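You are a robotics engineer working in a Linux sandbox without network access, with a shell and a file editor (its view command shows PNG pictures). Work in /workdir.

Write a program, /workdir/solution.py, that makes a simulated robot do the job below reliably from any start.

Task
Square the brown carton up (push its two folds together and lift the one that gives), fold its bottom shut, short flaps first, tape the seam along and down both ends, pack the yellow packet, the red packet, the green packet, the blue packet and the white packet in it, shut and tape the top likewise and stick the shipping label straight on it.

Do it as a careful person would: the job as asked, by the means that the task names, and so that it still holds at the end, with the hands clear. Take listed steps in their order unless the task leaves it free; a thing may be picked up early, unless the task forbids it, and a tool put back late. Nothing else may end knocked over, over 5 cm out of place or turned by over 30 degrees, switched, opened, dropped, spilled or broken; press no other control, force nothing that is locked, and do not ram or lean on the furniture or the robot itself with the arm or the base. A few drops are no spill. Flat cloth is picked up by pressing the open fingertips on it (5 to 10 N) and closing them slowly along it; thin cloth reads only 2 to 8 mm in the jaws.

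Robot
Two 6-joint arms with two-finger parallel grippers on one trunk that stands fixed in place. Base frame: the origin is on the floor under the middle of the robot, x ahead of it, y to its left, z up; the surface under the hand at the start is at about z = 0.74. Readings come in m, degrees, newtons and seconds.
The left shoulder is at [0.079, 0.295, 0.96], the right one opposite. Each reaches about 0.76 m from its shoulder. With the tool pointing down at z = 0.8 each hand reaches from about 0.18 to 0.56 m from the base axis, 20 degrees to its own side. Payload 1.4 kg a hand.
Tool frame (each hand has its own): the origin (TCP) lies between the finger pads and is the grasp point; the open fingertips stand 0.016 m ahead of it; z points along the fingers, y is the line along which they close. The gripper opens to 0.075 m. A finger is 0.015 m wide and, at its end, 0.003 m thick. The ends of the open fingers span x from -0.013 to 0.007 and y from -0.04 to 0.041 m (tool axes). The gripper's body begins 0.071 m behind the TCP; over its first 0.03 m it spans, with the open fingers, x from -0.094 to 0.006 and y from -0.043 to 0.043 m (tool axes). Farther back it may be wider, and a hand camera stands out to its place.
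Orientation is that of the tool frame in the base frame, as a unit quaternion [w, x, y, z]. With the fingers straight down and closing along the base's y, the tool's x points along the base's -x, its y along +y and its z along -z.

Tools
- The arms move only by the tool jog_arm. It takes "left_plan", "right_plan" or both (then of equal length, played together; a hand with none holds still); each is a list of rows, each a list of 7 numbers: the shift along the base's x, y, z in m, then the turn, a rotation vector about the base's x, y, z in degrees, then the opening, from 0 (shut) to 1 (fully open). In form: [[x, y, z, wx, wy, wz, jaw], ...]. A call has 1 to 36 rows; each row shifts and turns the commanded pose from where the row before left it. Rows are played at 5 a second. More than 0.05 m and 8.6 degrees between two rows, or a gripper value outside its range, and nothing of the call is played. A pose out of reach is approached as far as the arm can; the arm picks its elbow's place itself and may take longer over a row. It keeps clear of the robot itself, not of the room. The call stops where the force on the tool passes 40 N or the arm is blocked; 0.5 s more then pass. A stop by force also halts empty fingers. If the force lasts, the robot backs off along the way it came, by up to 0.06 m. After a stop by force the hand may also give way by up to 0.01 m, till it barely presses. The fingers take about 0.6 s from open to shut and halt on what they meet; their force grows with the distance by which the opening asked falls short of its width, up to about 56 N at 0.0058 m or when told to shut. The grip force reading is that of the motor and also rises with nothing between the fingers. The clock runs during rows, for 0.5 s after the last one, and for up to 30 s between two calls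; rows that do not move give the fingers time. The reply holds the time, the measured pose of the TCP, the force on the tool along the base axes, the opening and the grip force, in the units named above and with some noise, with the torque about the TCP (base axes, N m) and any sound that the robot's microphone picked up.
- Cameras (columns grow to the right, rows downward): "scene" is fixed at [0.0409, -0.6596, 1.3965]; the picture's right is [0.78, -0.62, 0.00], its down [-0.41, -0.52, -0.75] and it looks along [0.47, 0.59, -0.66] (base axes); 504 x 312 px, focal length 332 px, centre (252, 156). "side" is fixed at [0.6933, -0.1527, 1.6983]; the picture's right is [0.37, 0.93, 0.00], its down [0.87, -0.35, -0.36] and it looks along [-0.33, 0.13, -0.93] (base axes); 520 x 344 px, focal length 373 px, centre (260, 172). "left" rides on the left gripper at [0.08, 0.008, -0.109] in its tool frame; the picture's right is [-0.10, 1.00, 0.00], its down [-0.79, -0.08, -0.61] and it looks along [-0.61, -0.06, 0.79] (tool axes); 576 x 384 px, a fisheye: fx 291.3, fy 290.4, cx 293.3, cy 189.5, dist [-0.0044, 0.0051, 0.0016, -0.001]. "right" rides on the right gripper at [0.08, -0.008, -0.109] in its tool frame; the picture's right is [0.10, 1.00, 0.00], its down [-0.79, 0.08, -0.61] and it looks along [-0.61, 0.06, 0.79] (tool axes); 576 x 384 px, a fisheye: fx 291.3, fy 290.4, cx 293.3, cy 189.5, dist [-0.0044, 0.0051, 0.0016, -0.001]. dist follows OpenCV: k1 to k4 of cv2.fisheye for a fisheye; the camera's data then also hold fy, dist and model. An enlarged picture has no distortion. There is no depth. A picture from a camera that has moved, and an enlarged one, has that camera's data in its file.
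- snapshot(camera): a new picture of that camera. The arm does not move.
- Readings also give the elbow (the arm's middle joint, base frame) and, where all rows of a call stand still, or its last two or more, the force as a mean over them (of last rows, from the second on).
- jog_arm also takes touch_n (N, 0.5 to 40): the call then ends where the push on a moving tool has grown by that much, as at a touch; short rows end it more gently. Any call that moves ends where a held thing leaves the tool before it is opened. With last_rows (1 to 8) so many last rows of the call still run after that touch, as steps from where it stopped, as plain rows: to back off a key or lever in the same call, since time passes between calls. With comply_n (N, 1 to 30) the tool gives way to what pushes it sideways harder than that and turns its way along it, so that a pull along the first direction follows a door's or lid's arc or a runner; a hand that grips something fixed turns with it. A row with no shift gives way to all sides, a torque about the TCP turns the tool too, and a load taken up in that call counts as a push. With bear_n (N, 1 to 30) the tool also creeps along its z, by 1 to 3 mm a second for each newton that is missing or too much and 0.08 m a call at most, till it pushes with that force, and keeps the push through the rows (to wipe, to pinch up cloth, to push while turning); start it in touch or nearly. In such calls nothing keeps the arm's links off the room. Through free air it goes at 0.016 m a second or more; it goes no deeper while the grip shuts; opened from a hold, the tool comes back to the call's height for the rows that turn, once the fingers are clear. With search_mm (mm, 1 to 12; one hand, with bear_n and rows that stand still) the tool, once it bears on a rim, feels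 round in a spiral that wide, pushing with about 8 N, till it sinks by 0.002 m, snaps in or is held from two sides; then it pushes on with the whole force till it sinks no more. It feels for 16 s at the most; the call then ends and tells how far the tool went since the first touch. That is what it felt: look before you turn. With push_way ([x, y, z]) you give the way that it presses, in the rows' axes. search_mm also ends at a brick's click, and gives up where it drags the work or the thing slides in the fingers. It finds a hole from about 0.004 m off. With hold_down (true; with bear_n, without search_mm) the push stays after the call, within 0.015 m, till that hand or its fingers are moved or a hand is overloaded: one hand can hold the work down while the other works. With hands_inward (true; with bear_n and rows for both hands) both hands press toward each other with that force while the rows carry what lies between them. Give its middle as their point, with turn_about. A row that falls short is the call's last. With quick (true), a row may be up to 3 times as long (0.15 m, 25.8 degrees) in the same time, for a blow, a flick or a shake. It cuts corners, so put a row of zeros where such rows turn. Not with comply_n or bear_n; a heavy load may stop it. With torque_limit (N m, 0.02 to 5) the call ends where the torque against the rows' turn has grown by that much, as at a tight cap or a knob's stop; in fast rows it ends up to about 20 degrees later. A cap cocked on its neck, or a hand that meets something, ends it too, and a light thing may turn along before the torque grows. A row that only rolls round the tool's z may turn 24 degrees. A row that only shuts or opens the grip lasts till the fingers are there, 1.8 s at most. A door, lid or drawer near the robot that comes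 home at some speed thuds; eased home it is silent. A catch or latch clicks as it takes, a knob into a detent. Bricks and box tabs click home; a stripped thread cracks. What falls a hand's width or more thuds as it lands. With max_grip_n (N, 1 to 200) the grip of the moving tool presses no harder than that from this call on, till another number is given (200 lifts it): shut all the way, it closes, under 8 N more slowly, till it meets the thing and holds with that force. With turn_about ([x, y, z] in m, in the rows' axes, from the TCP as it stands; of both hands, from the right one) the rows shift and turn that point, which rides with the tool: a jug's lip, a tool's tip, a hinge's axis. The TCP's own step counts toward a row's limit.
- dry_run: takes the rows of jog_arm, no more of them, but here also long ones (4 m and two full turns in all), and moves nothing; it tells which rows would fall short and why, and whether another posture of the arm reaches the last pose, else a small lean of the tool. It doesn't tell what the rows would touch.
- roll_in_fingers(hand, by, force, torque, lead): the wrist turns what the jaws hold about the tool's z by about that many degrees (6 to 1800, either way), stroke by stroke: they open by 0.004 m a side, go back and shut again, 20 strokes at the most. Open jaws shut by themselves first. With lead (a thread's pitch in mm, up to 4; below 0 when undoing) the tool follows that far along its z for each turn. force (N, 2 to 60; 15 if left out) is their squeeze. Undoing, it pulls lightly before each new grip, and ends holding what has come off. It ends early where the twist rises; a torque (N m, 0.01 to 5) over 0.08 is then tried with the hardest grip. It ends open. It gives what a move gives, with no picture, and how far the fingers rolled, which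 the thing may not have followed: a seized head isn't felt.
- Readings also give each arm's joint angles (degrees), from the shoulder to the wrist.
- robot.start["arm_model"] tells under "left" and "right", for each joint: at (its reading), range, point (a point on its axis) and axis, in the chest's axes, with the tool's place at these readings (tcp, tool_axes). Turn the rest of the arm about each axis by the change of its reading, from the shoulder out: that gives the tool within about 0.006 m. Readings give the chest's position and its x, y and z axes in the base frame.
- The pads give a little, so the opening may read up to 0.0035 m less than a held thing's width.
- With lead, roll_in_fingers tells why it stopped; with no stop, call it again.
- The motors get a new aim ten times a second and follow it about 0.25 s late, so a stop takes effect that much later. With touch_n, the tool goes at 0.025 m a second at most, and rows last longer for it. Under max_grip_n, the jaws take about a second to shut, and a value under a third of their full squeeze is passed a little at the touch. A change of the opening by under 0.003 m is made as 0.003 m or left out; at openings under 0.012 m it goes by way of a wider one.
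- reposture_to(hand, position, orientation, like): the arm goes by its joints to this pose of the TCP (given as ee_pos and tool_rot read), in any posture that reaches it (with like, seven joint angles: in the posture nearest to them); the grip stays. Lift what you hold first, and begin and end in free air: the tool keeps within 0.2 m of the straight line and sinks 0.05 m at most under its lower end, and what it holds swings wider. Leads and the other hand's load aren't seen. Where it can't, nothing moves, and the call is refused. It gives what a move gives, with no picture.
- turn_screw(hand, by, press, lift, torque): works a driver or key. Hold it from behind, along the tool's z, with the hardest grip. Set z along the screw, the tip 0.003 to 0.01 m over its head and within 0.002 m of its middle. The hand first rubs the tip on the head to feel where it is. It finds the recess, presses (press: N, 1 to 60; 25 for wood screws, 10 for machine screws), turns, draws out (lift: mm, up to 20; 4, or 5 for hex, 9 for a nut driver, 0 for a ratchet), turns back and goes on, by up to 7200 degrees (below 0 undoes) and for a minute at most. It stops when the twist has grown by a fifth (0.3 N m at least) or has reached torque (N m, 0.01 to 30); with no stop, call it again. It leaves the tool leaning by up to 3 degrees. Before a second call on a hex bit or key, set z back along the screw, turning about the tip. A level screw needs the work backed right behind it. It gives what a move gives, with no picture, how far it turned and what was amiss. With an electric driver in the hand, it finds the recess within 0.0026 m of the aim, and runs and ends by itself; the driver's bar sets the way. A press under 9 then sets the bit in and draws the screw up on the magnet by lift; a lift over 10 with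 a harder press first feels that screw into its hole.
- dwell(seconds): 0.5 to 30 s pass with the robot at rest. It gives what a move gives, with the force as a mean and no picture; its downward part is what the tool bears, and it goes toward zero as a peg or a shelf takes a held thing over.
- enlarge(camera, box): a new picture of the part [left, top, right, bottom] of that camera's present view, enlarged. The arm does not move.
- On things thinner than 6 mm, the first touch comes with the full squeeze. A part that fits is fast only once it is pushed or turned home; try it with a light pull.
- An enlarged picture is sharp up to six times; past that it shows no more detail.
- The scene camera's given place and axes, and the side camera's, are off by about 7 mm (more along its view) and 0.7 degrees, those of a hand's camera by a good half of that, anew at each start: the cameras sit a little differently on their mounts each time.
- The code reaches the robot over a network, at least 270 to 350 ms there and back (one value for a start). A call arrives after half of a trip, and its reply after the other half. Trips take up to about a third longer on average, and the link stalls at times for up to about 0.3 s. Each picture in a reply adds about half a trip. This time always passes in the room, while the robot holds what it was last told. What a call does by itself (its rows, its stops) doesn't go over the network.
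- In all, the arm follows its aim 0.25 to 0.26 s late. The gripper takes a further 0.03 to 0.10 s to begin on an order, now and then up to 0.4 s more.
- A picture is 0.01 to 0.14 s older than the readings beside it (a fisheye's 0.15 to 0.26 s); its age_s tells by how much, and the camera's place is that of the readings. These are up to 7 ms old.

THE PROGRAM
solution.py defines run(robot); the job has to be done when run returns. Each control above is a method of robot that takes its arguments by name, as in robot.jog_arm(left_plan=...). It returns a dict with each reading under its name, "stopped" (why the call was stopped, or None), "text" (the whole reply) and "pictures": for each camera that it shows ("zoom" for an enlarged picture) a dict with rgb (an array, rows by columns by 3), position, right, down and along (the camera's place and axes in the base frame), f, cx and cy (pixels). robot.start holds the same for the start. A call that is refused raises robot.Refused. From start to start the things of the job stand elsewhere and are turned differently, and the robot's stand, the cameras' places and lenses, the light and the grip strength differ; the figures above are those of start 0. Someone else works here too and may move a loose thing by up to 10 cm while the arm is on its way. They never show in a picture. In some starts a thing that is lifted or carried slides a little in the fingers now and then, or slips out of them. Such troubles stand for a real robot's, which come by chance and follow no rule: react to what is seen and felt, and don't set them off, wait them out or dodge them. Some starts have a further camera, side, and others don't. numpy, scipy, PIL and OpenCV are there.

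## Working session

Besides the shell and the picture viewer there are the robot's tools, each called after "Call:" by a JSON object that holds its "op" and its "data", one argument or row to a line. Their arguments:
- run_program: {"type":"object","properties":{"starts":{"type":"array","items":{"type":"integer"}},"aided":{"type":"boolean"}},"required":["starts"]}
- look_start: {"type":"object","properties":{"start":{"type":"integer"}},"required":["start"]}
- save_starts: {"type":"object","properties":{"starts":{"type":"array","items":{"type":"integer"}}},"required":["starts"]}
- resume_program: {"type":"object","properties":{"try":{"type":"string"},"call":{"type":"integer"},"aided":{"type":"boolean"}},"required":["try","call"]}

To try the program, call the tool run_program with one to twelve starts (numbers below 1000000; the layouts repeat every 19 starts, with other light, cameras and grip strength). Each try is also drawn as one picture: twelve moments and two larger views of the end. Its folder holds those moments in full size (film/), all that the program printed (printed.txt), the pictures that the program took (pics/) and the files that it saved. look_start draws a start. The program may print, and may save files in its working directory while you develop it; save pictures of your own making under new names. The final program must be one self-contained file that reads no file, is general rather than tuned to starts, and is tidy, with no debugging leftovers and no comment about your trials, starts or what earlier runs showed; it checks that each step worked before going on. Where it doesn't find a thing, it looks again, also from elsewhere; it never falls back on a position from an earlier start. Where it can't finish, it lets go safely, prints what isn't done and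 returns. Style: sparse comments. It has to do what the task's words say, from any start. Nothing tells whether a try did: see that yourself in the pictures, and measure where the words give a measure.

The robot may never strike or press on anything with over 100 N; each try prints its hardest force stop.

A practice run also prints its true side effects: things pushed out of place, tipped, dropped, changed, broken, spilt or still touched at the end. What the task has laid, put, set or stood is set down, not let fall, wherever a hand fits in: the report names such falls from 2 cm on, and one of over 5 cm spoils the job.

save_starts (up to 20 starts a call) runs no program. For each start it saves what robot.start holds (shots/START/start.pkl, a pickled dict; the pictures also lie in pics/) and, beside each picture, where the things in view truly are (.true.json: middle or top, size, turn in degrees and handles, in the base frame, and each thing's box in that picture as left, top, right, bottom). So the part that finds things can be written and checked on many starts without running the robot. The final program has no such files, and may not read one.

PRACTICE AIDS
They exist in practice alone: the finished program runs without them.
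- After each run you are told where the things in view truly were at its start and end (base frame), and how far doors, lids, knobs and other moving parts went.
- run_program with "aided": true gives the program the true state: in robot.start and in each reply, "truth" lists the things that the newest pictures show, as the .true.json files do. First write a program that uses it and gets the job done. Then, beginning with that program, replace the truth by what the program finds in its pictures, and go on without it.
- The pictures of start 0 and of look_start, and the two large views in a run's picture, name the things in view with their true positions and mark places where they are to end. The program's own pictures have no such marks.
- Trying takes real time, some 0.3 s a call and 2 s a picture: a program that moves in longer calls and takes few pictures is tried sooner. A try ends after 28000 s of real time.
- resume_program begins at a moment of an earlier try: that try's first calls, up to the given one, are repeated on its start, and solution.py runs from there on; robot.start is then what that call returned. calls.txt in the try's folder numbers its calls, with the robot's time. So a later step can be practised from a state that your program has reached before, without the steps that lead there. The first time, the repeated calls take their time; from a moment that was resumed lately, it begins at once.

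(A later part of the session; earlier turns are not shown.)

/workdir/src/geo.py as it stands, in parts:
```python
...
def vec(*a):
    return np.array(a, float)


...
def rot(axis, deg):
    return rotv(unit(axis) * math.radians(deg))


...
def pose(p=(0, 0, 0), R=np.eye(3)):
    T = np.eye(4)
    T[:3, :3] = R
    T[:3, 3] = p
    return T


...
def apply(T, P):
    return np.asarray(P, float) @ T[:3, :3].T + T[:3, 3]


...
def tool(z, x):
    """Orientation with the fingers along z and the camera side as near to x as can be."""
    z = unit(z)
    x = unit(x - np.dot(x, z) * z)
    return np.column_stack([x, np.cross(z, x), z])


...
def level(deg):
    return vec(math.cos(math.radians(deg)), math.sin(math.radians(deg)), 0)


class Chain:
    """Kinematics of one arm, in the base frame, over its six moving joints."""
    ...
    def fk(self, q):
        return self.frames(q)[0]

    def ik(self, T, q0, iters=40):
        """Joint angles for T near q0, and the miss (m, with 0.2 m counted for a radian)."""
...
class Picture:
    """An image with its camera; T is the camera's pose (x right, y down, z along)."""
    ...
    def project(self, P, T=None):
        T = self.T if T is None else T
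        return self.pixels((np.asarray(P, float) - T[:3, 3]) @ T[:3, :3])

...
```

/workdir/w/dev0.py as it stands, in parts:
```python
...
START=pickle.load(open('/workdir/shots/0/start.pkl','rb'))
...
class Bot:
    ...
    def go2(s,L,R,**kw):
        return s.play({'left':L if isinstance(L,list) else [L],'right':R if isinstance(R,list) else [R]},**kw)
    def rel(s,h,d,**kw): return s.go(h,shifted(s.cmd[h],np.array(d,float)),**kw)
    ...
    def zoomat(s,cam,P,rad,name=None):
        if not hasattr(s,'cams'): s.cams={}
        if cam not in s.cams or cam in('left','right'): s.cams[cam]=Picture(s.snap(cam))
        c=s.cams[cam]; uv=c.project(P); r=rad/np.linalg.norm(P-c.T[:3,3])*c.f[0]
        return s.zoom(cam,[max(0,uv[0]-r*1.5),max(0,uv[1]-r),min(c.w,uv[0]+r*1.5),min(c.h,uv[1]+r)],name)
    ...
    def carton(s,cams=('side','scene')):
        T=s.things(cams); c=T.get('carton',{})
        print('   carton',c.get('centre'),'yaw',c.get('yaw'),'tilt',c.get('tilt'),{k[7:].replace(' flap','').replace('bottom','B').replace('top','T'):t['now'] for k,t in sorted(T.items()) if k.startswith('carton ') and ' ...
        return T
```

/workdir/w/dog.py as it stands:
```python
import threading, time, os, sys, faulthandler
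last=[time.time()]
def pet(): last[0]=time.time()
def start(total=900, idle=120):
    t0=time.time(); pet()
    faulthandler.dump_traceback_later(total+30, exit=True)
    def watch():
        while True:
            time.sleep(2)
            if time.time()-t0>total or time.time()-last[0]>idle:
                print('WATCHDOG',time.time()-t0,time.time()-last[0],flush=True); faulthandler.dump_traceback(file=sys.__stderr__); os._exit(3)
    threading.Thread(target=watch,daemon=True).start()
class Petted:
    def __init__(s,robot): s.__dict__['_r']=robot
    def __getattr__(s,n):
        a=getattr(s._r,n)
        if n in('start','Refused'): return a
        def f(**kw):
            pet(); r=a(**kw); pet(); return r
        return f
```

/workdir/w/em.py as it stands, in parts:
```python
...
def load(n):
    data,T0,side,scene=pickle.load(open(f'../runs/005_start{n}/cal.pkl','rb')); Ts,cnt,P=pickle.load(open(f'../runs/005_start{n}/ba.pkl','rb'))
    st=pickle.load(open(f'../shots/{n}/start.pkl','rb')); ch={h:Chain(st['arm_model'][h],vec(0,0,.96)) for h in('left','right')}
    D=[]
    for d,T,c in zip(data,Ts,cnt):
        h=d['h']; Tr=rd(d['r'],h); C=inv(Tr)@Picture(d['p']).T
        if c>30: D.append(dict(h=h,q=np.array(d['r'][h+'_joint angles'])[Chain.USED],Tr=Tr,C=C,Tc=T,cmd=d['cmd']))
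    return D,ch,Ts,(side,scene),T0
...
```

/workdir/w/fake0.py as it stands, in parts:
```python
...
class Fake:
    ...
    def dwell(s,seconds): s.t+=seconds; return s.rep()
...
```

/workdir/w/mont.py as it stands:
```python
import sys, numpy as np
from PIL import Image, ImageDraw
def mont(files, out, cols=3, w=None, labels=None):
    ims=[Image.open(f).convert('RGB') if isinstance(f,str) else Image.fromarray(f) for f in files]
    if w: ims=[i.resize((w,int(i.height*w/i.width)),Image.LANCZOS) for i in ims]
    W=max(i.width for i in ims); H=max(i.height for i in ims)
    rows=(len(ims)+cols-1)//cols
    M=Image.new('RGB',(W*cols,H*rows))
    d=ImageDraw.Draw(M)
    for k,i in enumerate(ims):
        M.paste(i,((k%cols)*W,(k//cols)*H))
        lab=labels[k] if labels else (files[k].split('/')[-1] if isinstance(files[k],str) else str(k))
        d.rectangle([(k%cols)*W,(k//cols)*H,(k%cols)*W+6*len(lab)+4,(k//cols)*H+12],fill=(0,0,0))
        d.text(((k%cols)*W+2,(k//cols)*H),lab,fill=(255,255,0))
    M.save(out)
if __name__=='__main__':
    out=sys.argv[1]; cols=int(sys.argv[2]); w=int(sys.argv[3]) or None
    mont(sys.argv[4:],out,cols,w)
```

Call:
{"op": "run_program", "data": {
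  "starts": [0]
}}

```text
start 0: the program ran to its end; ended at 19 s after 14 calls; force stops 0; side effects: none; picture: runs/006_start0/film.png
truly, at the start (base frame, m): brown carton middle [0.377, -0.099, 0.742], turned -89.0 degrees; yellow packet middle [0.328, 0.108, 0.757], turned 93.0 degrees; brown carton inside top [0.332, -0.1, 0.828], turned -89.0 degrees; red packet middle [0.227, 0.166, 0.757], turned 83.0 degrees; green packet middle [0.424, 0.13, 0.757], turned -78.0 degrees; blue packet middle [0.408, 0.246, 0.757], turned 23.0 degrees; white packet middle [0.558, 0.033, 0.757], turned -92.0 degrees; shipping label middle [0.582, 0.194, 0.815], turned -97.0 degrees; brown carton left bottom flap middle [0.286, -0.066, 0.749], turned to 0.0 degrees (shut 90.0, open 0.0); brown carton front bottom flap middle [0.283, -0.101, 0.742], turned to 0.0 degrees (shut 90.0, open 0.0); brown carton left wall middle [0.376, -0.064, 0.749], turned to 2.0 degrees (shut 90.0, open 0.0); brown carton back bottom flap middle [0.286, -0.271, 0.752], turned to 0.0 degrees (shut 90.0, open 0.0); brown carton left top flap middle [0.466, -0.062, 0.749], turned to 0.0 degrees (shut 90.0, open 0.0); label feeder middle [0.608, 0.191, 0.777], turned -97.0 degrees; brown carton front top flap middle [0.471, -0.097, 0.742], turned to 0.0 degrees (shut 90.0, open 0.0); brown carton back wall middle [0.38, -0.269, 0.752], turned to 178.0 degrees (shut 90.0, open 0.0)
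truly, at the end (base frame, m): brown carton middle [0.377, -0.099, 0.742], turned -89.0 degrees; yellow packet middle [0.328, 0.108, 0.757], turned 93.0 degrees; brown carton inside top [0.332, -0.1, 0.828], turned -89.0 degrees; red packet middle [0.227, 0.166, 0.757], turned 83.0 degrees; green packet middle [0.424, 0.13, 0.757], turned -78.0 degrees; blue packet middle [0.408, 0.246, 0.757], turned 23.0 degrees; white packet middle [0.558, 0.033, 0.757], turned -92.0 degrees; shipping label middle [0.582, 0.194, 0.815], turned -97.0 degrees; brown carton front top flap middle [0.471, -0.097, 0.742], turned to 0.0 degrees (shut 90.0, open 0.0); brown carton left top flap middle [0.466, -0.062, 0.749], turned to 0.0 degrees (shut 90.0, open 0.0); brown carton back top flap middle [0.474, -0.267, 0.752], turned to 0.0 degrees (shut 90.0, open 0.0); brown carton left wall middle [0.376, -0.064, 0.749], turned to 2.0 degrees (shut 90.0, open 0.0); black pommel middle [0.443, 0.498, 0.754], turned 180.0 degrees; carton leaflet middle [0.748, -0.177, 0.873], turned -101.0 degrees; brown carton back wall middle [0.38, -0.269, 0.752], turned to 178.0 degrees (shut 90.0, open 0.0); guide bush middle [0.443, 0.56, 0.749], turned -90.0 degrees
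truly, parts that move: brown carton left bottom flap turns from 90 (shut) to 0 (open) degrees: 0 at the start, 0 to 0 on the way, 0 at the end; brown carton front bottom flap turns from 90 (shut) to 0 (open) degrees: 0 at the start, 0 to 0 on the way, 0 at the end; brown carton left wall turns from 90 (shut) to 0 (open) degrees: 2 at the start, 2 to 2 on the way, 2 at the end; brown carton back bottom flap turns from 90 (shut) to 0 (open) degrees: 0 at the start, 0 to 0 on the way, 0 at the end; brown carton left top flap turns from 90 (shut) to 0 (open) degrees: 0 at the start, 0 to 0 on the way, 0 at the end; brown carton front top flap turns from 90 (shut) to 0 (open) degrees: 0 at the start, 0 to 0 on the way, 0 at the end; brown carton back wall turns from 90 (shut) to 0 (open) degrees: 178 at the start, 178 to 178 on the way, 178 at the end; brown carton back top flap turns from 90 (shut) to 0 (open) degrees: 0 at the start, 0 to 0 on the way, 0 at the end
t2 l p[0.279 0.452 1.   ] e[-1.  2.  0.] er1.5 F[-5.3 -3.  -3.7] o0.0750 g0 q[-30   6  93  80  90 -29]
t2 r p[ 0.329 -0.298  0.981] e[-1.  3.  1.] er1.1 F[-5.4  0.4 -2.6] o0.0750 g0 q[ 0  9 95 77 90  2]
   >> ['right hand out of reach, approached as far as the arm can: row 18 (row 18: joint 6 at its end (1 is at the shoulder); short by 0.009 m and 6.0 degrees)']
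t7 r p[ 0.449 -0.192  0.992] e[0. 0. 0.] er0.0 F[ 5.1 -3.8 -1. ] o0.0750 g0 q[ -7   7 129   3  36 116]
   >> ['right hand out of reach, approached as far as the arm can: row 1 (row 1: joint 6 at its end (1 is at the shoulder); short by 0.009 m and 7.0 degrees)']
t10 r p[ 0.451 -0.194  0.993] e[0. 0. 0.] er0.0 F[ 3.4 -1.6  0.9] o0.0000 g40 q[ -8   7 129   2  36 118]
t15 r p[ 0.5   -0.149  0.999] e[-0.  1. -1.] er1.0 F[ 1.1 -1.2  1.9] o0.0750 g0 q[  6   9 137 -40  68  92]
t18 r p[ 0.501 -0.15   1.001] e[1. 0. 1.] er0.5 F[-1.9 -0.4  1.8] o0.0000 g43 q[  6   9 137 -41  68  92]
```

```bash
cd /workdir/w; cat > gv.py <<'E'
from dev0 import *
from mont import mont
out=pickle.load(open('../runs/006_start0/g.pkl','rb')); ch=Chain(START['arm_model']['right'],vec(0,0,.96)); ims=[]
for k in (0,2,4,6):
    p,T,q=out[k]; pic=Picture(p); T=ch.fk(q+[-.6,.2,0,.4,-1.2,2.8])
    a=np.arange(-.23,.04,.00035); c=np.arange(-.125,.125,.00035)
    A,C=np.meshgrid(a,c); P=np.zeros(A.shape+(3,)); P[...,2]=A; P[...,1 if k<4 else 0]=C
    uv=pic.project(apply(T,P)).astype(np.float32); im=cv2.remap(pic.rgb,uv[...,0],uv[...,1],cv2.INTER_CUBIC); im=(255*(im/255)**.6).astype(np.uint8)
    for v in np.arange(-.22,.03,.02):
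        for w in np.arange(-.12,.121,.02): cv2.circle(im,(int((v+.23)/.00035),int((w+.125)/.00035)),2 if abs(v)>1e-6 and abs(w)>1e-6 else 3,(255,0,0) if abs(v)>1e-6 and abs(w)>1e-6 else (0,255,0),-1)
    ims.append(im); print((pic.T[:3,3]-T[:3,3])@T[:3,:3])
mont(ims,'a.png',2)
E
python3 gv.py
```

```text
[ 0.6257  0.3756 -0.1601]
[ 0.6297  0.3692 -0.1529]
[ 0.0462  0.724  -0.0123]
[ 0.0452  0.7229 -0.0063]
```

View /workdir/w/a.png

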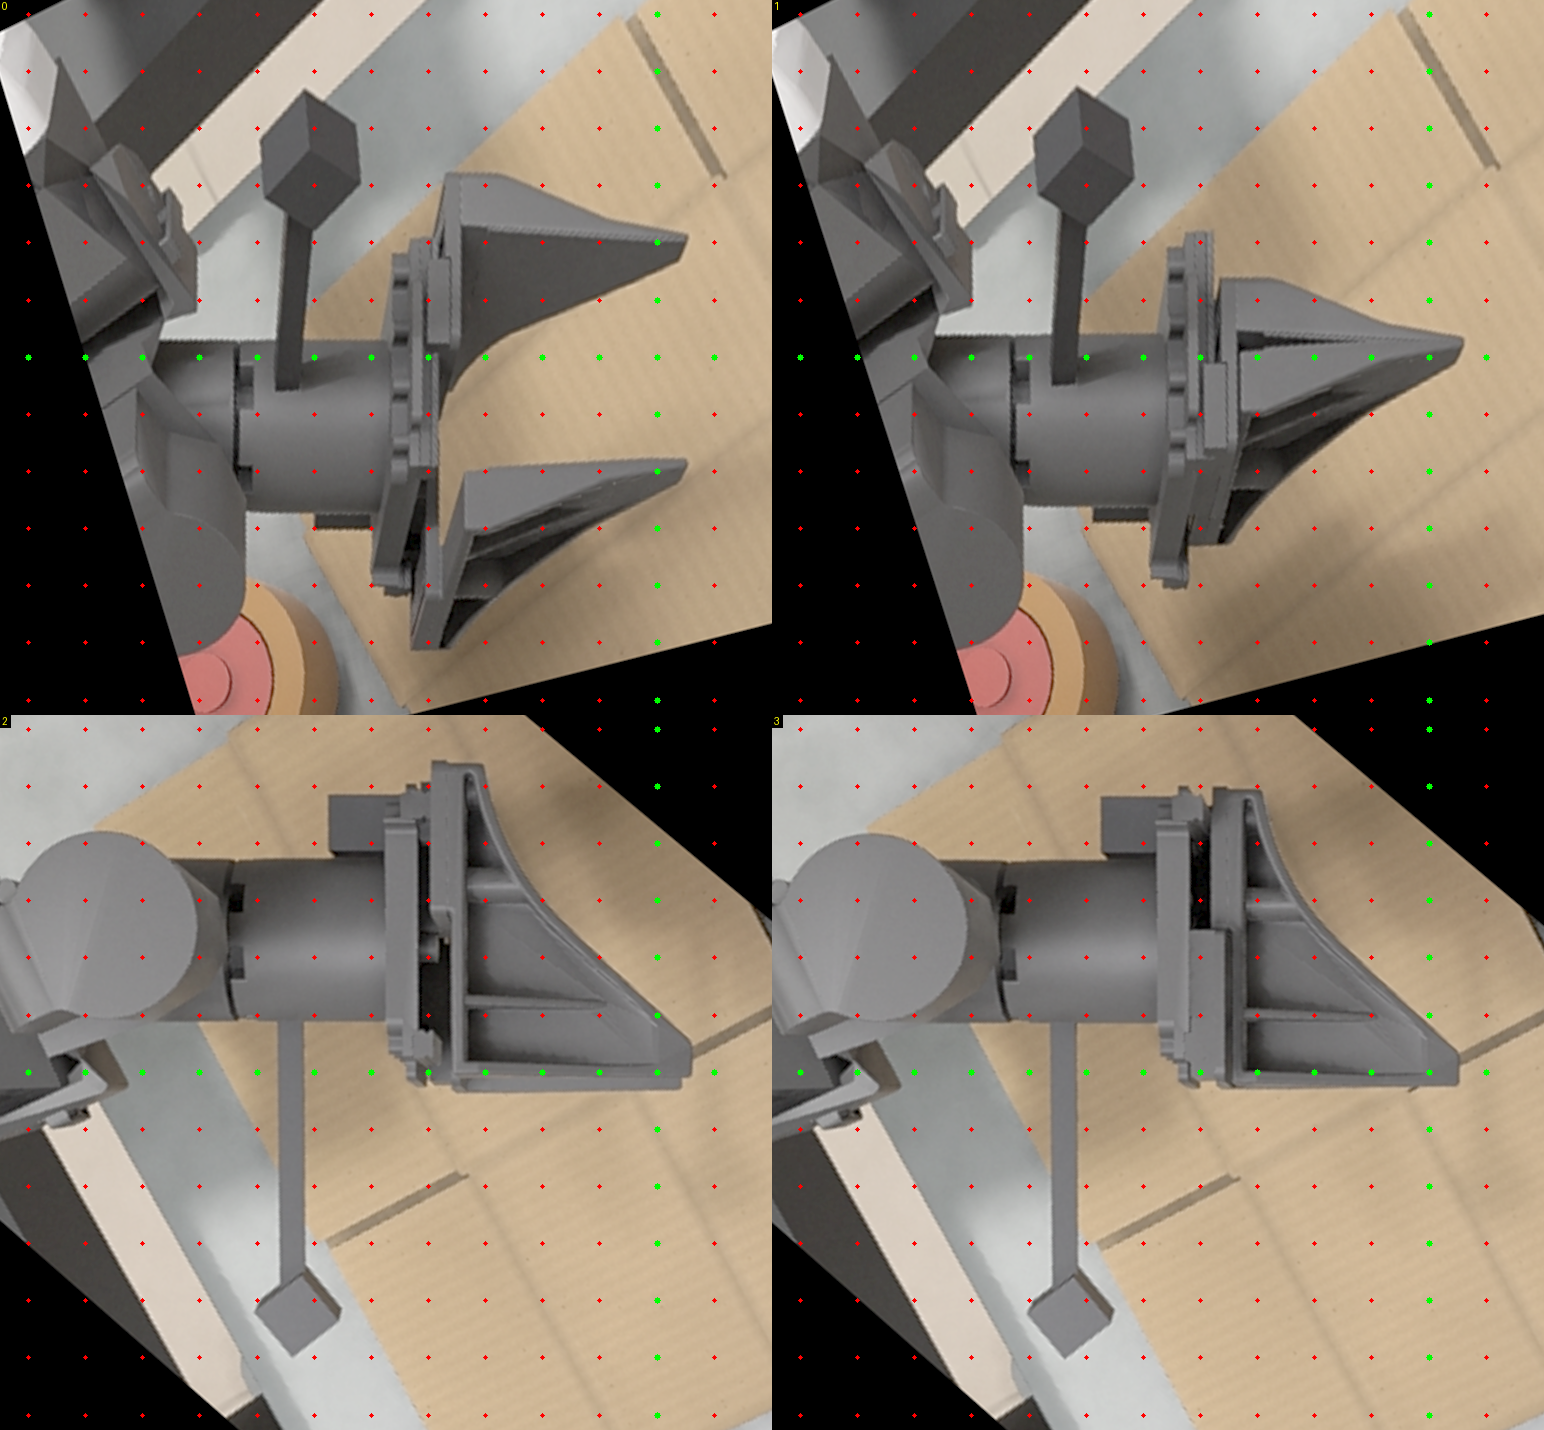

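```bash
cd /workdir
cat >> w/dev0.py <<'E'
OFF={0:{'left':vec(-.2,.3,-.3,.9,.1,-.2),'right':vec(-.6,.2,0,.4,-1.2,2.8)}}
def fix(b,h,T,n=0):
    c=b.chain[h]; q,m=c.ik(T,b.q(h),80)
    if m>.002: print('IK miss',h,round(m,3),q.round())
    return c.fk(q-OFF[n][h])
def true(b,h,n=0): return b.chain[h].fk(b.q(h)+OFF[n][h])
def tip(p,R): return pose(np.array(p,float)-R[:,2]*.016,R)
E
cat > solution.py <<'E'
import sys; sys.path.insert(0,'/workdir/w')
from dev0 import *
def run(robot):
    b=Bot(robot,400)
    u=level(-89); v=np.cross(Z,u); c=vec(.377,-.099,.74)
    Lf=c-u*.12; H=c+u*.12+v*.04+Z*.004
    RL=rot(v,-20)@tool(-Z,-v); RR=lambda a:rot(v,a)@tool(-Z,-v)
    print(RL[:,2],RR(20)[:,2])
    L=lambda p,R=RL:fix(b,'left',tip(p,R)); R=lambda p,a=20:fix(b,'right',tip(p,RR(a)))
    pl=Lf+v*.03
    b.go2(L(pl-u*.015+Z*.12),R(H+u*.182+Z*.12),jaw={'left':0,'right':0})
    b.go2(L(pl-u*.015+Z*.02),R(H+u*.182+Z*.016),hold=2)
    b.rel('left',[0,0,-.03],touch_n=5,step=.004); print(apply(true(b,'left'),[0,0,.016]))
    b.rel('right',[0,0,-.03],touch_n=5,step=.004); print(apply(true(b,'right'),[0,0,.016]))
    b.go2(L(pl-u*.015+Z*.002),R(H+u*.182-Z*.002),hold=2)
    b.zoomat('scene',H+u*.17,.1,'a0')
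    b.go2(L(pl+u*.002+Z*.002),R(H+u*.166-Z*.002),hold=2,step=.004); b.carton()
    for k,(a0,a1) in enumerate(((0,10),(10,30),(30,60),(60,90))):
        A=np.arange(a0+2.5,a1+.1,2.5)
        arc=lambda a:H+(.17-.002)*(u*math.cos(math.radians(a))+Z*math.sin(math.radians(a)))+.006*(-u*math.sin(math.radians(a))+Z*math.cos(math.radians(a)))*-1
        b.go2([L(pl+u*.002+Z*.002,rot(v,-20-a/6)@tool(-Z,-v)) for a in A],[R(arc(a),20+min(30,a/2)) for a in A]); b.carton()
        b.zoomat('scene',c+Z*.08,.25,'a%d'%(k+1))
    b.rel('right',u*.1,step=.01); b.carton()
    robot.dwell(seconds=5); b.carton();b.zoomat('scene',c+Z*.08,.25,'a5')
E
cd w; timeout 100 python3 fake0.py 0 | grep -v ">> \[''\]" | grep -v carton
```

```text
[ 0.006  -0.342  -0.9397] [-0.006   0.342  -0.9397]
t3 l p[0.406 0.04  0.876] e[-0.  0. -0.] er0.1 F[0 0 0] o0.0000 g0 q[28 37 82 50 72 30]
t3 r p[ 0.424 -0.408  0.878] e[ 0.  0. -0.] er0.1 F[0 0 0] o0.0000 g0 q[-21  43  71  74  73 -27]
t5 l p[0.406 0.039 0.776] e[-0.  0. -0.] er0.1 F[0 0 0] o0.0000 g0 q[28 46 91 32 72 30]
t5 r p[ 0.424 -0.408  0.774] e[ 0.  0. -0.] er0.1 F[0 0 0] o0.0000 g0 q[-21  51  81  55  73 -27]
t8 l p[0.406 0.039 0.746] e[-0.  0.  0.] er0.1 F[0 0 0] o0.0000 g0 q[28 50 91 28 72 30]
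[0.4045 0.0368 0.7299]
t10 r p[ 0.424 -0.408  0.744] e[0. 0. 0.] er0.1 F[0 0 0] o0.0000 g0 q[-21  55  82  51  73 -27]
[ 0.4223 -0.4     0.73  ]
t12 l p[0.405 0.04  0.758] e[-0.  0. -0.] er0.1 F[0 0 0] o0.0000 g0 q[28 48 91 30 72 30]
t12 r p[ 0.424 -0.408  0.756] e[-0.  0. -0.] er0.1 F[0 0 0] o0.0000 g0 q[-21  53  81  53  73 -27]
t14 l p[0.406 0.022 0.758] e[-0.  0. -0.] er0.1 F[0 0 0] o0.0000 g0 q[29 50 88 30 73 32]
t14 r p[ 0.424 -0.392  0.756] e[0. 0. 0.] er0.1 F[0 0 0] o0.0000 g0 q[-19  52  84  51  73 -25]
t15 l p[0.406 0.023 0.758] e[-0.  0.  0.] er0.1 F[0 0 0] o0.0000 g0 q[29 50 90 29 71 32]
t15 r p[ 0.424 -0.393  0.781] e[0. 0. 0.] er0.1 F[0 0 0] o0.0000 g0 q[-21  52  80  58  68 -27]
t18 l p[0.406 0.024 0.758] e[-0.  0.  0.] er0.1 F[0 0 0] o0.0000 g0 q[28 49 92 25 68 31]
t18 r p[ 0.423 -0.377  0.834] e[0. 0. 0.] er0.1 F[0 0 0] o0.0000 g0 q[-22  50  73  72  59 -31]
t21 l p[0.406 0.025 0.757] e[-0.  0.  0.] er0.1 F[0 0 0] o0.0000 g0 q[26 48 95 21 63 31]
t21 r p[ 0.421 -0.32   0.894] e[0. 0. 0.] er0.1 F[0 0 0] o0.0000 g0 q[-19  48  70  84  45 -33]
t24 l p[0.406 0.027 0.757] e[-0.  0.  0.] er0.1 F[0 0 0] o0.0000 g0 q[25 48 98 16 59 30]
t24 r p[ 0.419 -0.237  0.919] e[0. 0. 0.] er0.1 F[0 0 0] o0.0000 g0 q[ -8  38  81  72  42 -18]
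   >> ['right hand out of reach: row 9 miss 0.008 q [-20.  47.  66.  88.  46. -34.]']
t26 r p[ 0.426 -0.328  0.916] e[0. 0. 0.] er0.0 F[0 0 0] o0.0000 g0 q[-20  47  66  88  46 -34]
```

```bash
cd /workdir; sed -i "s/b.rel('right',u\*.1,step=.01)/b.rel('right',u*.08-Z*.04,step=.01)/" solution.py
```

```text
(no output)
```

Call:
{"op": "run_program", "data": {
  "starts": [0],
  "aided": true
}}

```text
start 0: the program ran to its end; ended at 44 s after 33 calls; force stops 0; side effects: ct carton is still touched; picture: runs/007_start0/film.png
truly, at the start (base frame, m): brown carton middle [0.377, -0.099, 0.742], turned -89.0 degrees; yellow packet middle [0.328, 0.108, 0.757], turned 93.0 degrees; brown carton inside top [0.332, -0.1, 0.828], turned -89.0 degrees; red packet middle [0.227, 0.166, 0.757], turned 83.0 degrees; green packet middle [0.424, 0.13, 0.757], turned -78.0 degrees; blue packet middle [0.408, 0.246, 0.757], turned 23.0 degrees; white packet middle [0.558, 0.033, 0.757], turned -92.0 degrees; shipping label middle [0.582, 0.194, 0.815], turned -97.0 degrees; brown carton left bottom flap middle [0.286, -0.066, 0.749], turned to 0.0 degrees (shut 90.0, open 0.0); brown carton front bottom flap middle [0.283, -0.101, 0.742], turned to 0.0 degrees (shut 90.0, open 0.0); brown carton left wall middle [0.376, -0.064, 0.749], turned to 2.0 degrees (shut 90.0, open 0.0); brown carton back bottom flap middle [0.286, -0.271, 0.752], turned to 0.0 degrees (shut 90.0, open 0.0); brown carton left top flap middle [0.466, -0.062, 0.749], turned to 0.0 degrees (shut 90.0, open 0.0); label feeder middle [0.608, 0.191, 0.777], turned -97.0 degrees; brown carton front top flap middle [0.471, -0.097, 0.742], turned to 0.0 degrees (shut 90.0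, open 0.0); brown carton back wall middle [0.38, -0.269, 0.752], turned to 178.0 degrees (shut 90.0, open 0.0)
truly, at the end (base frame, m): brown carton middle [0.378, -0.101, 0.742], turned -89.0 degrees; yellow packet middle [0.328, 0.108, 0.757], turned 93.0 degrees; brown carton inside top [0.333, -0.102, 0.828], turned -89.0 degrees; red packet middle [0.227, 0.166, 0.757], turned 83.0 degrees; green packet middle [0.424, 0.13, 0.757], turned -78.0 degrees; blue packet middle [0.408, 0.246, 0.757], turned 23.0 degrees; white packet middle [0.558, 0.033, 0.757], turned -92.0 degrees; shipping label middle [0.582, 0.194, 0.815], turned -97.0 degrees; brown carton left wall middle [0.377, -0.066, 0.749], turned to 2.0 degrees (shut 90.0, open 0.0); brown carton left top flap middle [0.467, -0.065, 0.749], turned to 0.0 degrees (shut 90.0, open 0.0); brown carton front top flap middle [0.471, -0.1, 0.742], turned to -0.0 degrees (shut 90.0, open 0.0); brown carton right top flap middle [0.47, -0.305, 0.745], turned to -0.0 degrees (shut 90.0, open 0.0); brown carton right wall middle [0.38, -0.307, 0.745], turned to 2.0 degrees (shut 90.0, open 0.0); brown carton back top flap middle [0.474, -0.27, 0.752], turned to 0.0 degrees (shut 90.0, open 0.0); brown carton back wall middle [0.38, -0.271, 0.752], turned to 178.0 degrees (shut 90.0, open 0.0); brown carton left bottom flap middle [0.287, -0.068, 0.749], turned to 0.0 degrees (shut 90.0, open 0.0)
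truly, parts that move: brown carton left bottom flap turns from 90 (shut) to 0 (open) degrees: 0 at the start, 0 to 0 on the way, 0 at the end; brown carton front bottom flap turns from 90 (shut) to 0 (open) degrees: 0 at the start, 0 to 0 on the way, -0 at the end; brown carton left wall turns from 90 (shut) to 0 (open) degrees: 2 at the start, 2 to 2 on the way, 2 at the end; brown carton back bottom flap turns from 90 (shut) to 0 (open) degrees: 0 at the start, 0 to 0 on the way, 0 at the end; brown carton left top flap turns from 90 (shut) to 0 (open) degrees: 0 at the start, 0 to 0 on the way, 0 at the end; brown carton front top flap turns from 90 (shut) to 0 (open) degrees: 0 at the start, 0 to 0 on the way, -0 at the end; brown carton back wall turns from 90 (shut) to 0 (open) degrees: 178 at the start, 178 to 178 on the way, 178 at the end; brown carton back top flap turns from 90 (shut) to 0 (open) degrees: 0 at the start, 0 to 0 on the way, 0 at the end
q[28 48 91 30 72 30]
t12 r p[ 0.424 -0.406  0.763] e[-0.  2.  6.] er0.3 F[-4.   3.8  3.6] o0.0000 g41 q[-21  53  81  54  73 -26]
t15 l p[0.408 0.023 0.761] e[2. 1. 2.] er0.9 F[-7.2  5.3  2.3] o0.0000 g41 q[29 50 88 30 73 31]
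t15 r p[ 0.423 -0.394  0.757] e[-1. -2.  1.] er1.1 F[ 6.8 -5.3 -2.6] o0.0000 g41 q[-19  52  84  51  73 -26]
   carton [0.377, -0.099, 0.742] yaw -89.0 tilt 0 {'back T': 0.0, 'back wall': 178.0, 'front T': 0.0, 'left B': 0.0, 'left T': 0.0, 'left wall': 2.0, 'right wall': 2.0}
t17 l p[0.407 0.025 0.759] e[1. 2. 1.] er1.5 F[ 1.1 -1.5  2.5] o0.0000 g42 q[29 50 89 30 72 31]
t17 r p[ 0.425 -0.396  0.778] e[ 2. -3. -3.] er1.4 F[ 2.3  0.  -3.9] o0.0000 g41 q[-21  52  80  57  69 -27]
   carton [0.377, -0.1, 0.742] yaw -89.0 tilt 0 {'back T': 0.0, 'back wall': 178.0, 'front T': 0.0, 'left B': 0.0, 'left T': 0.0, 'left wall': 2.0, 'right wall': 2.0}
t22 l p[0.406 0.024 0.758] e[-0.  1.  0.] er0.5 F[ 7.4 -2.3  0.3] o0.0000 g42 q[28 49 92 25 69 32]
t22 r p[ 0.425 -0.381  0.832] e[ 2. -4. -2.] er1.3 F[ 3.7 -0.8 -3.2] o0.0000 g42 q[-22  50  72  71  60 -30]
   carton [0.377, -0.1, 0.742] yaw -89.0 tilt 0 {'back T': 0.0, 'back wall': 178.0, 'front T': 0.0, 'left B': 0.0, 'left T': 0.0, 'left wall': 2.0, 'right B': -0.0}
t27 l p[0.406 0.026 0.758] e[0. 1. 0.] er1.3 F[-4.8  2.1  0.9] o0.0000 g42 q[26 49 95 22 64 31]
t27 r p[ 0.422 -0.325  0.891] e[ 1. -5. -3.] er1.5 F[ 8.7 -5.2 -2.2] o0.0000 g41 q[-19  48  70  83  47 -33]
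   carton [0.377, -0.1, 0.742] yaw -89.0 tilt 0 {'back T': 0.0, 'back wall': 178.0, 'front B': -0.0, 'front T': 0.0, 'left B': 0.0, 'left T': 0.0, 'left wall': 2.0, 'right wall': 2.0}
t31 l p[0.406 0.027 0.758] e[1. 1. 1.] er1.5 F[-0.7 -0.1  2.8] o0.0000 g41 q[25 48 98 17 60 31]
t31 r p[ 0.418 -0.239  0.92 ] e[-2. -2.  1.] er1.1 F[ 8.8 -3.  -0.5] o0.0000 g42 q[ -8  38  81  73  43 -18]
   carton [0.377, -0.101, 0.742] yaw -89.0 tilt 0 {'back T': 0.0, 'back wall': 178.0, 'front B': -0.0, 'front T': 0.0, 'left B': 0.0, 'left T': 0.0, 'left wall': 2.0, 'right wall': 2.0}
t36 r p[ 0.425 -0.317  0.882] e[ 4. -1.  3.] er1.0 F[-8.1  3.9  0.3] o0.0000 g41 q[-19  48  72  80  45 -32]
   carton [0.378, -0.101, 0.742] yaw -89.0 tilt 0 {'back T': 0.0, 'back wall': 178.0, 'front B': -0.0, 'front T': 0.0, 'left B': 0.0, 'left T': 0.0, 'left wall': 2.0, 'right T': -0.0}
   carton [0.378, -0.101, 0.742] yaw -89.0 tilt 0 {'back T': 0.0, 'back wall': 178.0, 'front B': -0.0, 'front T': -0.0, 'left B': 0.0, 'left T': 0.0, 'left wall': 2.0, 'right T': -0.0}
```

```bash
cd /workdir; cat > last <<'E'
#!/bin/bash
ls -d /workdir/runs/* | tail -1
E
chmod +x last; R=$(./last); python3 w/mont.py w/a.png 3 0 $R/a?.png
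```

```text
(no output)
```

View /workdir/w/a.png

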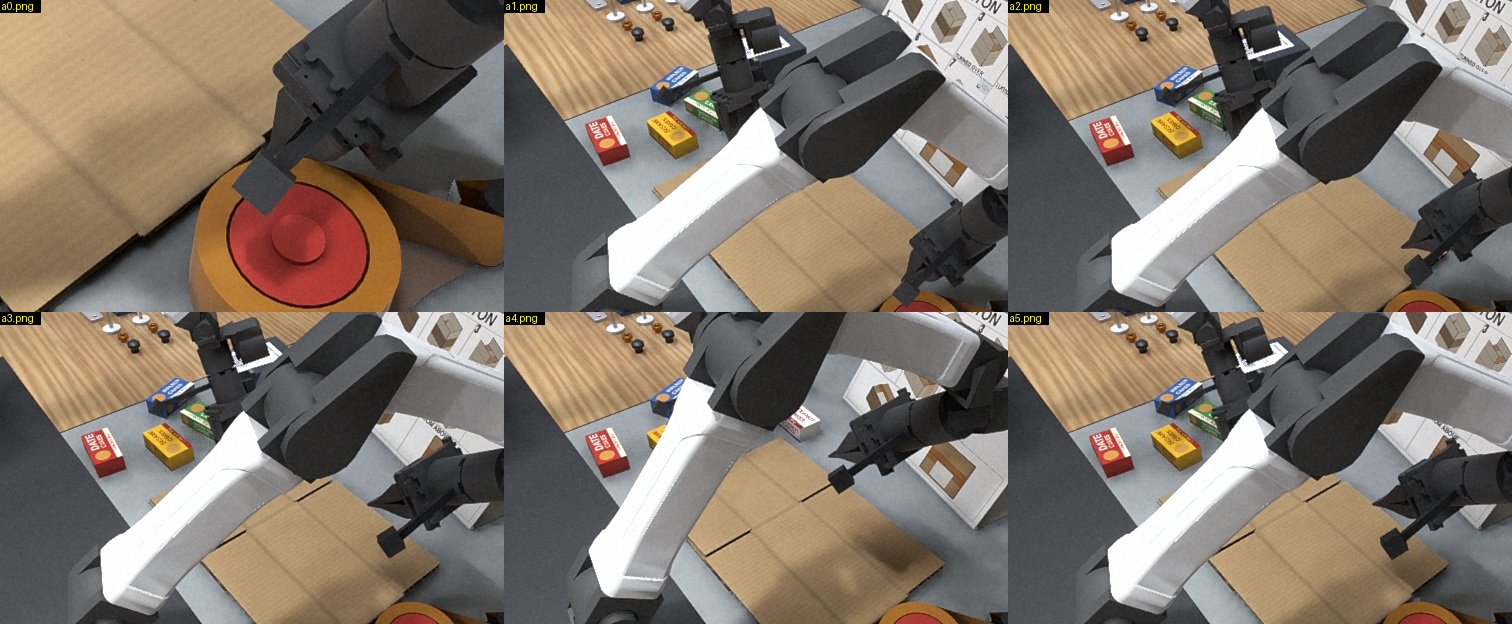

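```bash
cd /workdir; head -14 $(./last)/printed.txt | cut -c1-250; cat > solution.py <<'E'
import sys; sys.path.insert(0,'/workdir/w')
from dev0 import *
def run(robot):
    sys.stdout=open('log.txt','w',buffering=1)
    b=Bot(robot,400)
    u=level(-89); v=np.cross(Z,u); c=vec(.377,-.099,.74)
    Lf=c-u*.12; H=c+u*.12+v*.04+Z*.004
    RL=rot(v,-20)@tool(-Z,-v); RR=lambda a:rot(v,a)@tool(-Z,-v)
    L=lambda p,R=RL:fix(b,'left',tip(p,R)); R=lambda p,a=22:fix(b,'right',tip(p,RR(a)))
    pl=Lf+v*.03
    b.go2(L(pl-u*.015+Z*.12),R(H+u*.182+Z*.12),jaw={'left':0,'right':0},show=False)
    b.go2(L(pl-u*.015+Z*.001),R(H+u*.182-Z*.003),hold=2)
    for d in (.004,.010,.016):
        b.go2(L(pl+u*d+Z*.001),R(H+u*(.17-d)-Z*.003),hold=3,step=.004)
        print(b.r['left_mean force'],b.r['right_mean force'])
    b.carton(); b.zoomat('scene',H+u*.17,.06,'a0')
    for k,(a0,a1) in enumerate(((0,10),(10,30),(30,60),(60,90))):
        A=np.arange(a0+2.5,a1+.1,2.5)
        arc=lambda a:H+(.17-.016)*(u*math.cos(math.radians(a))+Z*math.sin(math.radians(a)))-.003*(-u*math.sin(math.radians(a))+Z*math.cos(math.radians(a)))
        b.go2([L(pl+u*.016*(1-a/120)+Z*.001,rot(v,-20-a/6)@tool(-Z,-v)) for a in A],[R(arc(a),22+min(30,a/2)) for a in A]); b.carton()
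        b.zoomat('side',c+Z*.08+u*.05,.22,'a%d'%(k+1))
    b.rel('right',u*.08-Z*.04,step=.01); b.carton()
    robot.dwell(seconds=5); b.carton();b.zoomat('side',c+Z*.08,.25,'a5')
E
```

```text
[ 0.006  -0.342  -0.9397] [-0.006   0.342  -0.9397]
t3 l p[0.405 0.044 0.876] e[-1.  5.  0.] er1.1 F[-8.   3.8 -0.6] o0.0000 g41 q[28 37 82 51 73 29]
t3 r p[ 0.424 -0.41   0.879] e[-0. -2.  0.] er1.3 F[-8.2  4.2 -0.7] o0.0000 g41 q[-21  42  72  72  74 -26]
t6 l p[0.405 0.041 0.778] e[-1.  2.  2.] er0.9 F[-1.4  1.9  2.7] o0.0000 g41 q[28 46 91 33 73 30]
t6 r p[ 0.425 -0.407  0.778] e[1. 1. 4.] er0.5 F[-1.3 -1.4  2.8] o0.0000 g41 q[-21  51  80  56  73 -26]
STOP stopped in row 8 (left hand): the force on the tool changed by as much as was asked; the commanded pose now lies on the row's line, as far along as the tool got
   >> ["stopped in row 8 (left hand): the force on the tool changed by as much as was asked; the commanded pose now lies on the row's line, as far along as the tool got"]
t8 l p[0.404 0.041 0.758] e[0. 0. 0.] er0.0 F[-2.2  3.9  1.5] o0.0000 g42 q[28 48 91 30 72 30]
[0.4027 0.0381 0.741 ]
STOP stopped in row 6 (right hand): the force on the tool changed by as much as was asked; the commanded pose now lies on the row's line, as far along as the tool got
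   >> ["stopped in row 6 (right hand): the force on the tool changed by as much as was asked; the commanded pose now lies on the row's line, as far along as the tool got"]
t10 r p[ 0.424 -0.405  0.766] e[0. 0. 0.] er0.0 F[-0.3  0.6 -2.4] o0.0000 g41 q[-21  52  81  54  73 -26]
[ 0.4212 -0.3976  0.7513]
t12 l p[0.408 0.039 0.76 ] e[ 2. -0.  1.] er0.5 F[-1.1  0.6  0.6] o0.0000 g41 q[28 48 91 30 72 30]
```

Call:
{"op": "run_program", "data": {
  "starts": [0],
  "aided": true
}}

```text
start 0: the program ran to its end; ended at 43 s after 33 calls; force stops 0; side effects: ct carton right is still touched; ct carton left is still touched; picture: runs/008_start0/film.png
truly, at the start (base frame, m): brown carton middle [0.377, -0.099, 0.742], turned -89.0 degrees; yellow packet middle [0.328, 0.108, 0.757], turned 93.0 degrees; brown carton inside top [0.332, -0.1, 0.828], turned -89.0 degrees; red packet middle [0.227, 0.166, 0.757], turned 83.0 degrees; green packet middle [0.424, 0.13, 0.757], turned -78.0 degrees; blue packet middle [0.408, 0.246, 0.757], turned 23.0 degrees; white packet middle [0.558, 0.033, 0.757], turned -92.0 degrees; shipping label middle [0.582, 0.194, 0.815], turned -97.0 degrees; brown carton left bottom flap middle [0.286, -0.066, 0.749], turned to 0.0 degrees (shut 90.0, open 0.0); brown carton front bottom flap middle [0.283, -0.101, 0.742], turned to 0.0 degrees (shut 90.0, open 0.0); brown carton left wall middle [0.376, -0.064, 0.749], turned to 2.0 degrees (shut 90.0, open 0.0); brown carton back bottom flap middle [0.286, -0.271, 0.752], turned to 0.0 degrees (shut 90.0, open 0.0); brown carton left top flap middle [0.466, -0.062, 0.749], turned to 0.0 degrees (shut 90.0, open 0.0); label feeder middle [0.608, 0.191, 0.777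], turned -97.0 degrees; brown carton front top flap middle [0.471, -0.097, 0.742], turned to 0.0 degrees (shut 90.0, open 0.0); brown carton back wall middle [0.38, -0.269, 0.752], turned to 178.0 degrees (shut 90.0, open 0.0)
truly, at the end (base frame, m): brown carton middle [0.378, -0.091, 0.769], turned -88.0 degrees; yellow packet middle [0.328, 0.108, 0.757], turned 93.0 degrees; brown carton inside top [0.333, -0.073, 0.853], turned -88.0 degrees; red packet middle [0.227, 0.166, 0.757], turned 83.0 degrees; green packet middle [0.424, 0.13, 0.757], turned -78.0 degrees; blue packet middle [0.408, 0.246, 0.757], turned 23.0 degrees; white packet middle [0.558, 0.033, 0.757], turned -92.0 degrees; shipping label middle [0.582, 0.194, 0.815], turned -97.0 degrees; brown carton right wall middle [0.384, -0.273, 0.852], turned to 28.7 degrees (shut 90.0, open 0.0); brown carton right top flap middle [0.474, -0.269, 0.853], turned to 0.9 degrees (shut 90.0, open 0.0); brown carton left wall middle [0.376, -0.036, 0.802], turned to 28.7 degrees (shut 90.0, open 0.0); brown carton left top flap middle [0.466, -0.033, 0.802], turned to 0.0 degrees (shut 90.0, open 0.0); brown carton back wall middle [0.382, -0.217, 0.885], turned to 151.3 degrees (shut 90.0, open 0.0); brown carton back top flap middle [0.476, -0.214, 0.885], turned to 0.0 degrees (shut 90.0, open 0.0); brown carton right bottom flap middle [0.294, -0.276, 0.852], turned to -0.1 degrees (shut 90.0, open 0.0); brown carton front top flap middle [0.472, -0.088, 0.769], turned to 0.1 degrees (shut 90.0, open 0.0)
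truly, parts that move: brown carton left bottom flap turns from 90 (shut) to 0 (open) degrees: 0 at the start, 0 to 0 on the way, 0 at the end; brown carton front bottom flap turns from 90 (shut) to 0 (open) degrees: 0 at the start, 0 to 0 on the way, -0 at the end; brown carton left wall turns from 90 (shut) to 0 (open) degrees: 2 at the start, 2 to 43.1 on the way, 28.7 at the end; brown carton back bottom flap turns from 90 (shut) to 0 (open) degrees: 0 at the start, 0 to 0 on the way, 0 at the end; brown carton left top flap turns from 90 (shut) to 0 (open) degrees: 0 at the start, 0 to 0 on the way, 0 at the end; brown carton front top flap turns from 90 (shut) to 0 (open) degrees: 0 at the start, 0 to 0.1 on the way, 0.1 at the end; brown carton back wall turns from 90 (shut) to 0 (open) degrees: 178 at the start, 136.9 to 178 on the way, 151.3 at the end; brown carton back top flap turns from 90 (shut) to 0 (open) degrees: 0 at the start, 0 to 0 on the way, 0 at the end
```

```bash
cd /workdir; R=$(./last); cut -c1-200 $R/log.txt; python3 w/mont.py w/a.png 3 0 $R/a?.png
```

```text
t6 l p[0.407 0.04  0.759] e[1. 1. 2.] er0.8 F[-1.3  1.5  2.7] o0.0000 g41 q[28 49 90 31 73 30]
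t6 r p[ 0.425 -0.407  0.761] e[1. 1. 6.] er1.2 F[-1.  -0.1  4.7] o0.0000 g41 q[-22  55  78  56  71 -27]
t8 l p[0.406 0.023 0.759] e[-1.  3.  1.] er0.7 F[-3.5  4.4  2.3] o0.0000 g41 q[30 50 88 31 73 32]
t8 r p[ 0.422 -0.394  0.755] e[-3. -2. -0.] er0.5 F[ 6.7 -6.2 -2.3] o0.0000 g41 q[-20  53  83  52  71 -26]
[-4.32, 4.17, 2.24] [6.8, -5.39, -1.47]
t10 l p[0.405 0.022 0.758] e[-1.  8.  0.] er1.6 F[-5.5  8.1  6.6] o0.0000 g41 q[30 50 87 32 74 32]
t10 r p[ 0.422 -0.393  0.755] e[-2. -7. -0.] er1.5 F[ 5.3 -6.4 -0.3] o0.0000 g41 q[-20  53  84  52  72 -26]
[-6.32, 8.04, 5.15] [6.29, -6.9, 0.46]
t12 l p[0.405 0.021 0.758] e[-2. 13.  0.] er2.8 F[-6.1 10.8  7. ] o0.0000 g41 q[31 51 86 33 75 32]
t12 r p[ 0.422 -0.392  0.755] e[ -2. -12.  -0.] er2.9 F[  5.5 -10.6   2.8] o0.0000 g41 q[-19  52  84  50  73 -25]
[-5.64, 10.51, 7.09] [5.71, -9.16, 2.65]
   carton [0.377, -0.099, 0.742] yaw -89.0 tilt 0 {'back T': 0.0, 'back wall': 178.0, 'front B': -0.0, 'front T': 0.0, 'left B': 0.0, 'left T': 0.0, 'left wall': 2.0}
t16 l p[0.404 0.022 0.758] e[-2. 12.  0.] er3.1 F[5.8 3.4 8.7] o0.0000 g41 q[30 50 87 32 74 32]
t16 r p[ 0.427 -0.392  0.774] e[  4. -13.  -7.] er4.0 F[ 7.1 -6.2 -4.1] o0.0000 g41 q[-20  52  81  56  70 -27]
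   carton [0.378, -0.099, 0.747] yaw -88.0 tilt 3 {'back T': 0.0, 'back wall': 178.0, 'front T': 0.0, 'left B': 0.0, 'left T': 0.0, 'left wall': 2.0, 'right wall': 2.0}
t20 l p[0.405 0.023 0.758] e[-1. 10.  0.] er2.4 F[6.3 2.9 7.3] o0.0000 g41 q[28 50 90 28 70 32]
t20 r p[ 0.428 -0.386  0.817] e[  5. -22. -12.] er7.4 F[ 3.6 -7.8 -3.3] o0.0000 g41 q[-21  50  75  67  64 -31]
   carton [0.379, -0.098, 0.76] yaw -88.0 tilt 9 {'back T': 0.0, 'back wall': 178.0, 'front T': 0.0, 'left B': 0.0, 'left T': 0.0, 'left wall': 2.0, 'right B': -0.0, 'right wall': 2.0}
t25 l p[0.404 0.029 0.757] e[-2. 10.  0.] er3.0 F[-2.6  9.   8.3] o0.0000 g40 q[26 48 95 23 66 31]
t25 r p[ 0.43  -0.371  0.846] e[  9. -60. -36.] er19.5 F[  1.5 -24.7   2.4] o0.0000 g41 q[-20  48  72  73  59 -37]
   carton [0.379, -0.09, 0.77] yaw -88.0 tilt 13 {'back T': 0.0, 'back wall': 178.0, 'front T': 0.0, 'left B': 0.0, 'left T': 0.0, 'left wall': 2.0, 'right wall': 2.0}
t30 l p[0.404 0.033 0.756] e[-1.  8.  0.] er2.7 F[ 2.4  7.  10.7] o0.0000 g41 q[25 48 98 18 61 30]
t30 r p[ 0.419 -0.239  0.902] e[-1. -5. -3.] er1.9 F[ 7.5 -8.   0.2] o0.0000 g41 q[ -9  39  83  70  42 -20]
   carton [0.378, -0.086, 0.787] yaw -88.0 tilt 21 {'back T': 0.0, 'back wall': 136.9, 'front T': 0.1, 'left T': 0.0, 'left wall': 43.1, 'right B': -0.1, 'right T': 0.9, 'right wall': 43.1}
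t34 r p[ 0.424 -0.314  0.865] e[ 3. -0.  1.] er1.0 F[-7.2  4.3  0.4] o0.0000 g41 q[-19  50  74  78  43 -34]
   carton [0.378, -0.091, 0.769] yaw -88.0 tilt 13 {'back T': 0.0, 'back wall': 151.3, 'front T': 0.1, 'left T': 0.0, 'left wall': 28.7, 'right B': -0.1, 'right T': 0.9, 'right wall': 28.7}
   carton [0.378, -0.091, 0.769] yaw -88.0 tilt 13 {'back T': 0.0, 'back wall': 151.3, 'front T': 0.1, 'left T': 0.0, 'left wall': 28.7, 'right B': -0.1, 'right T': 0.9, 'right wall': 28.7}
```

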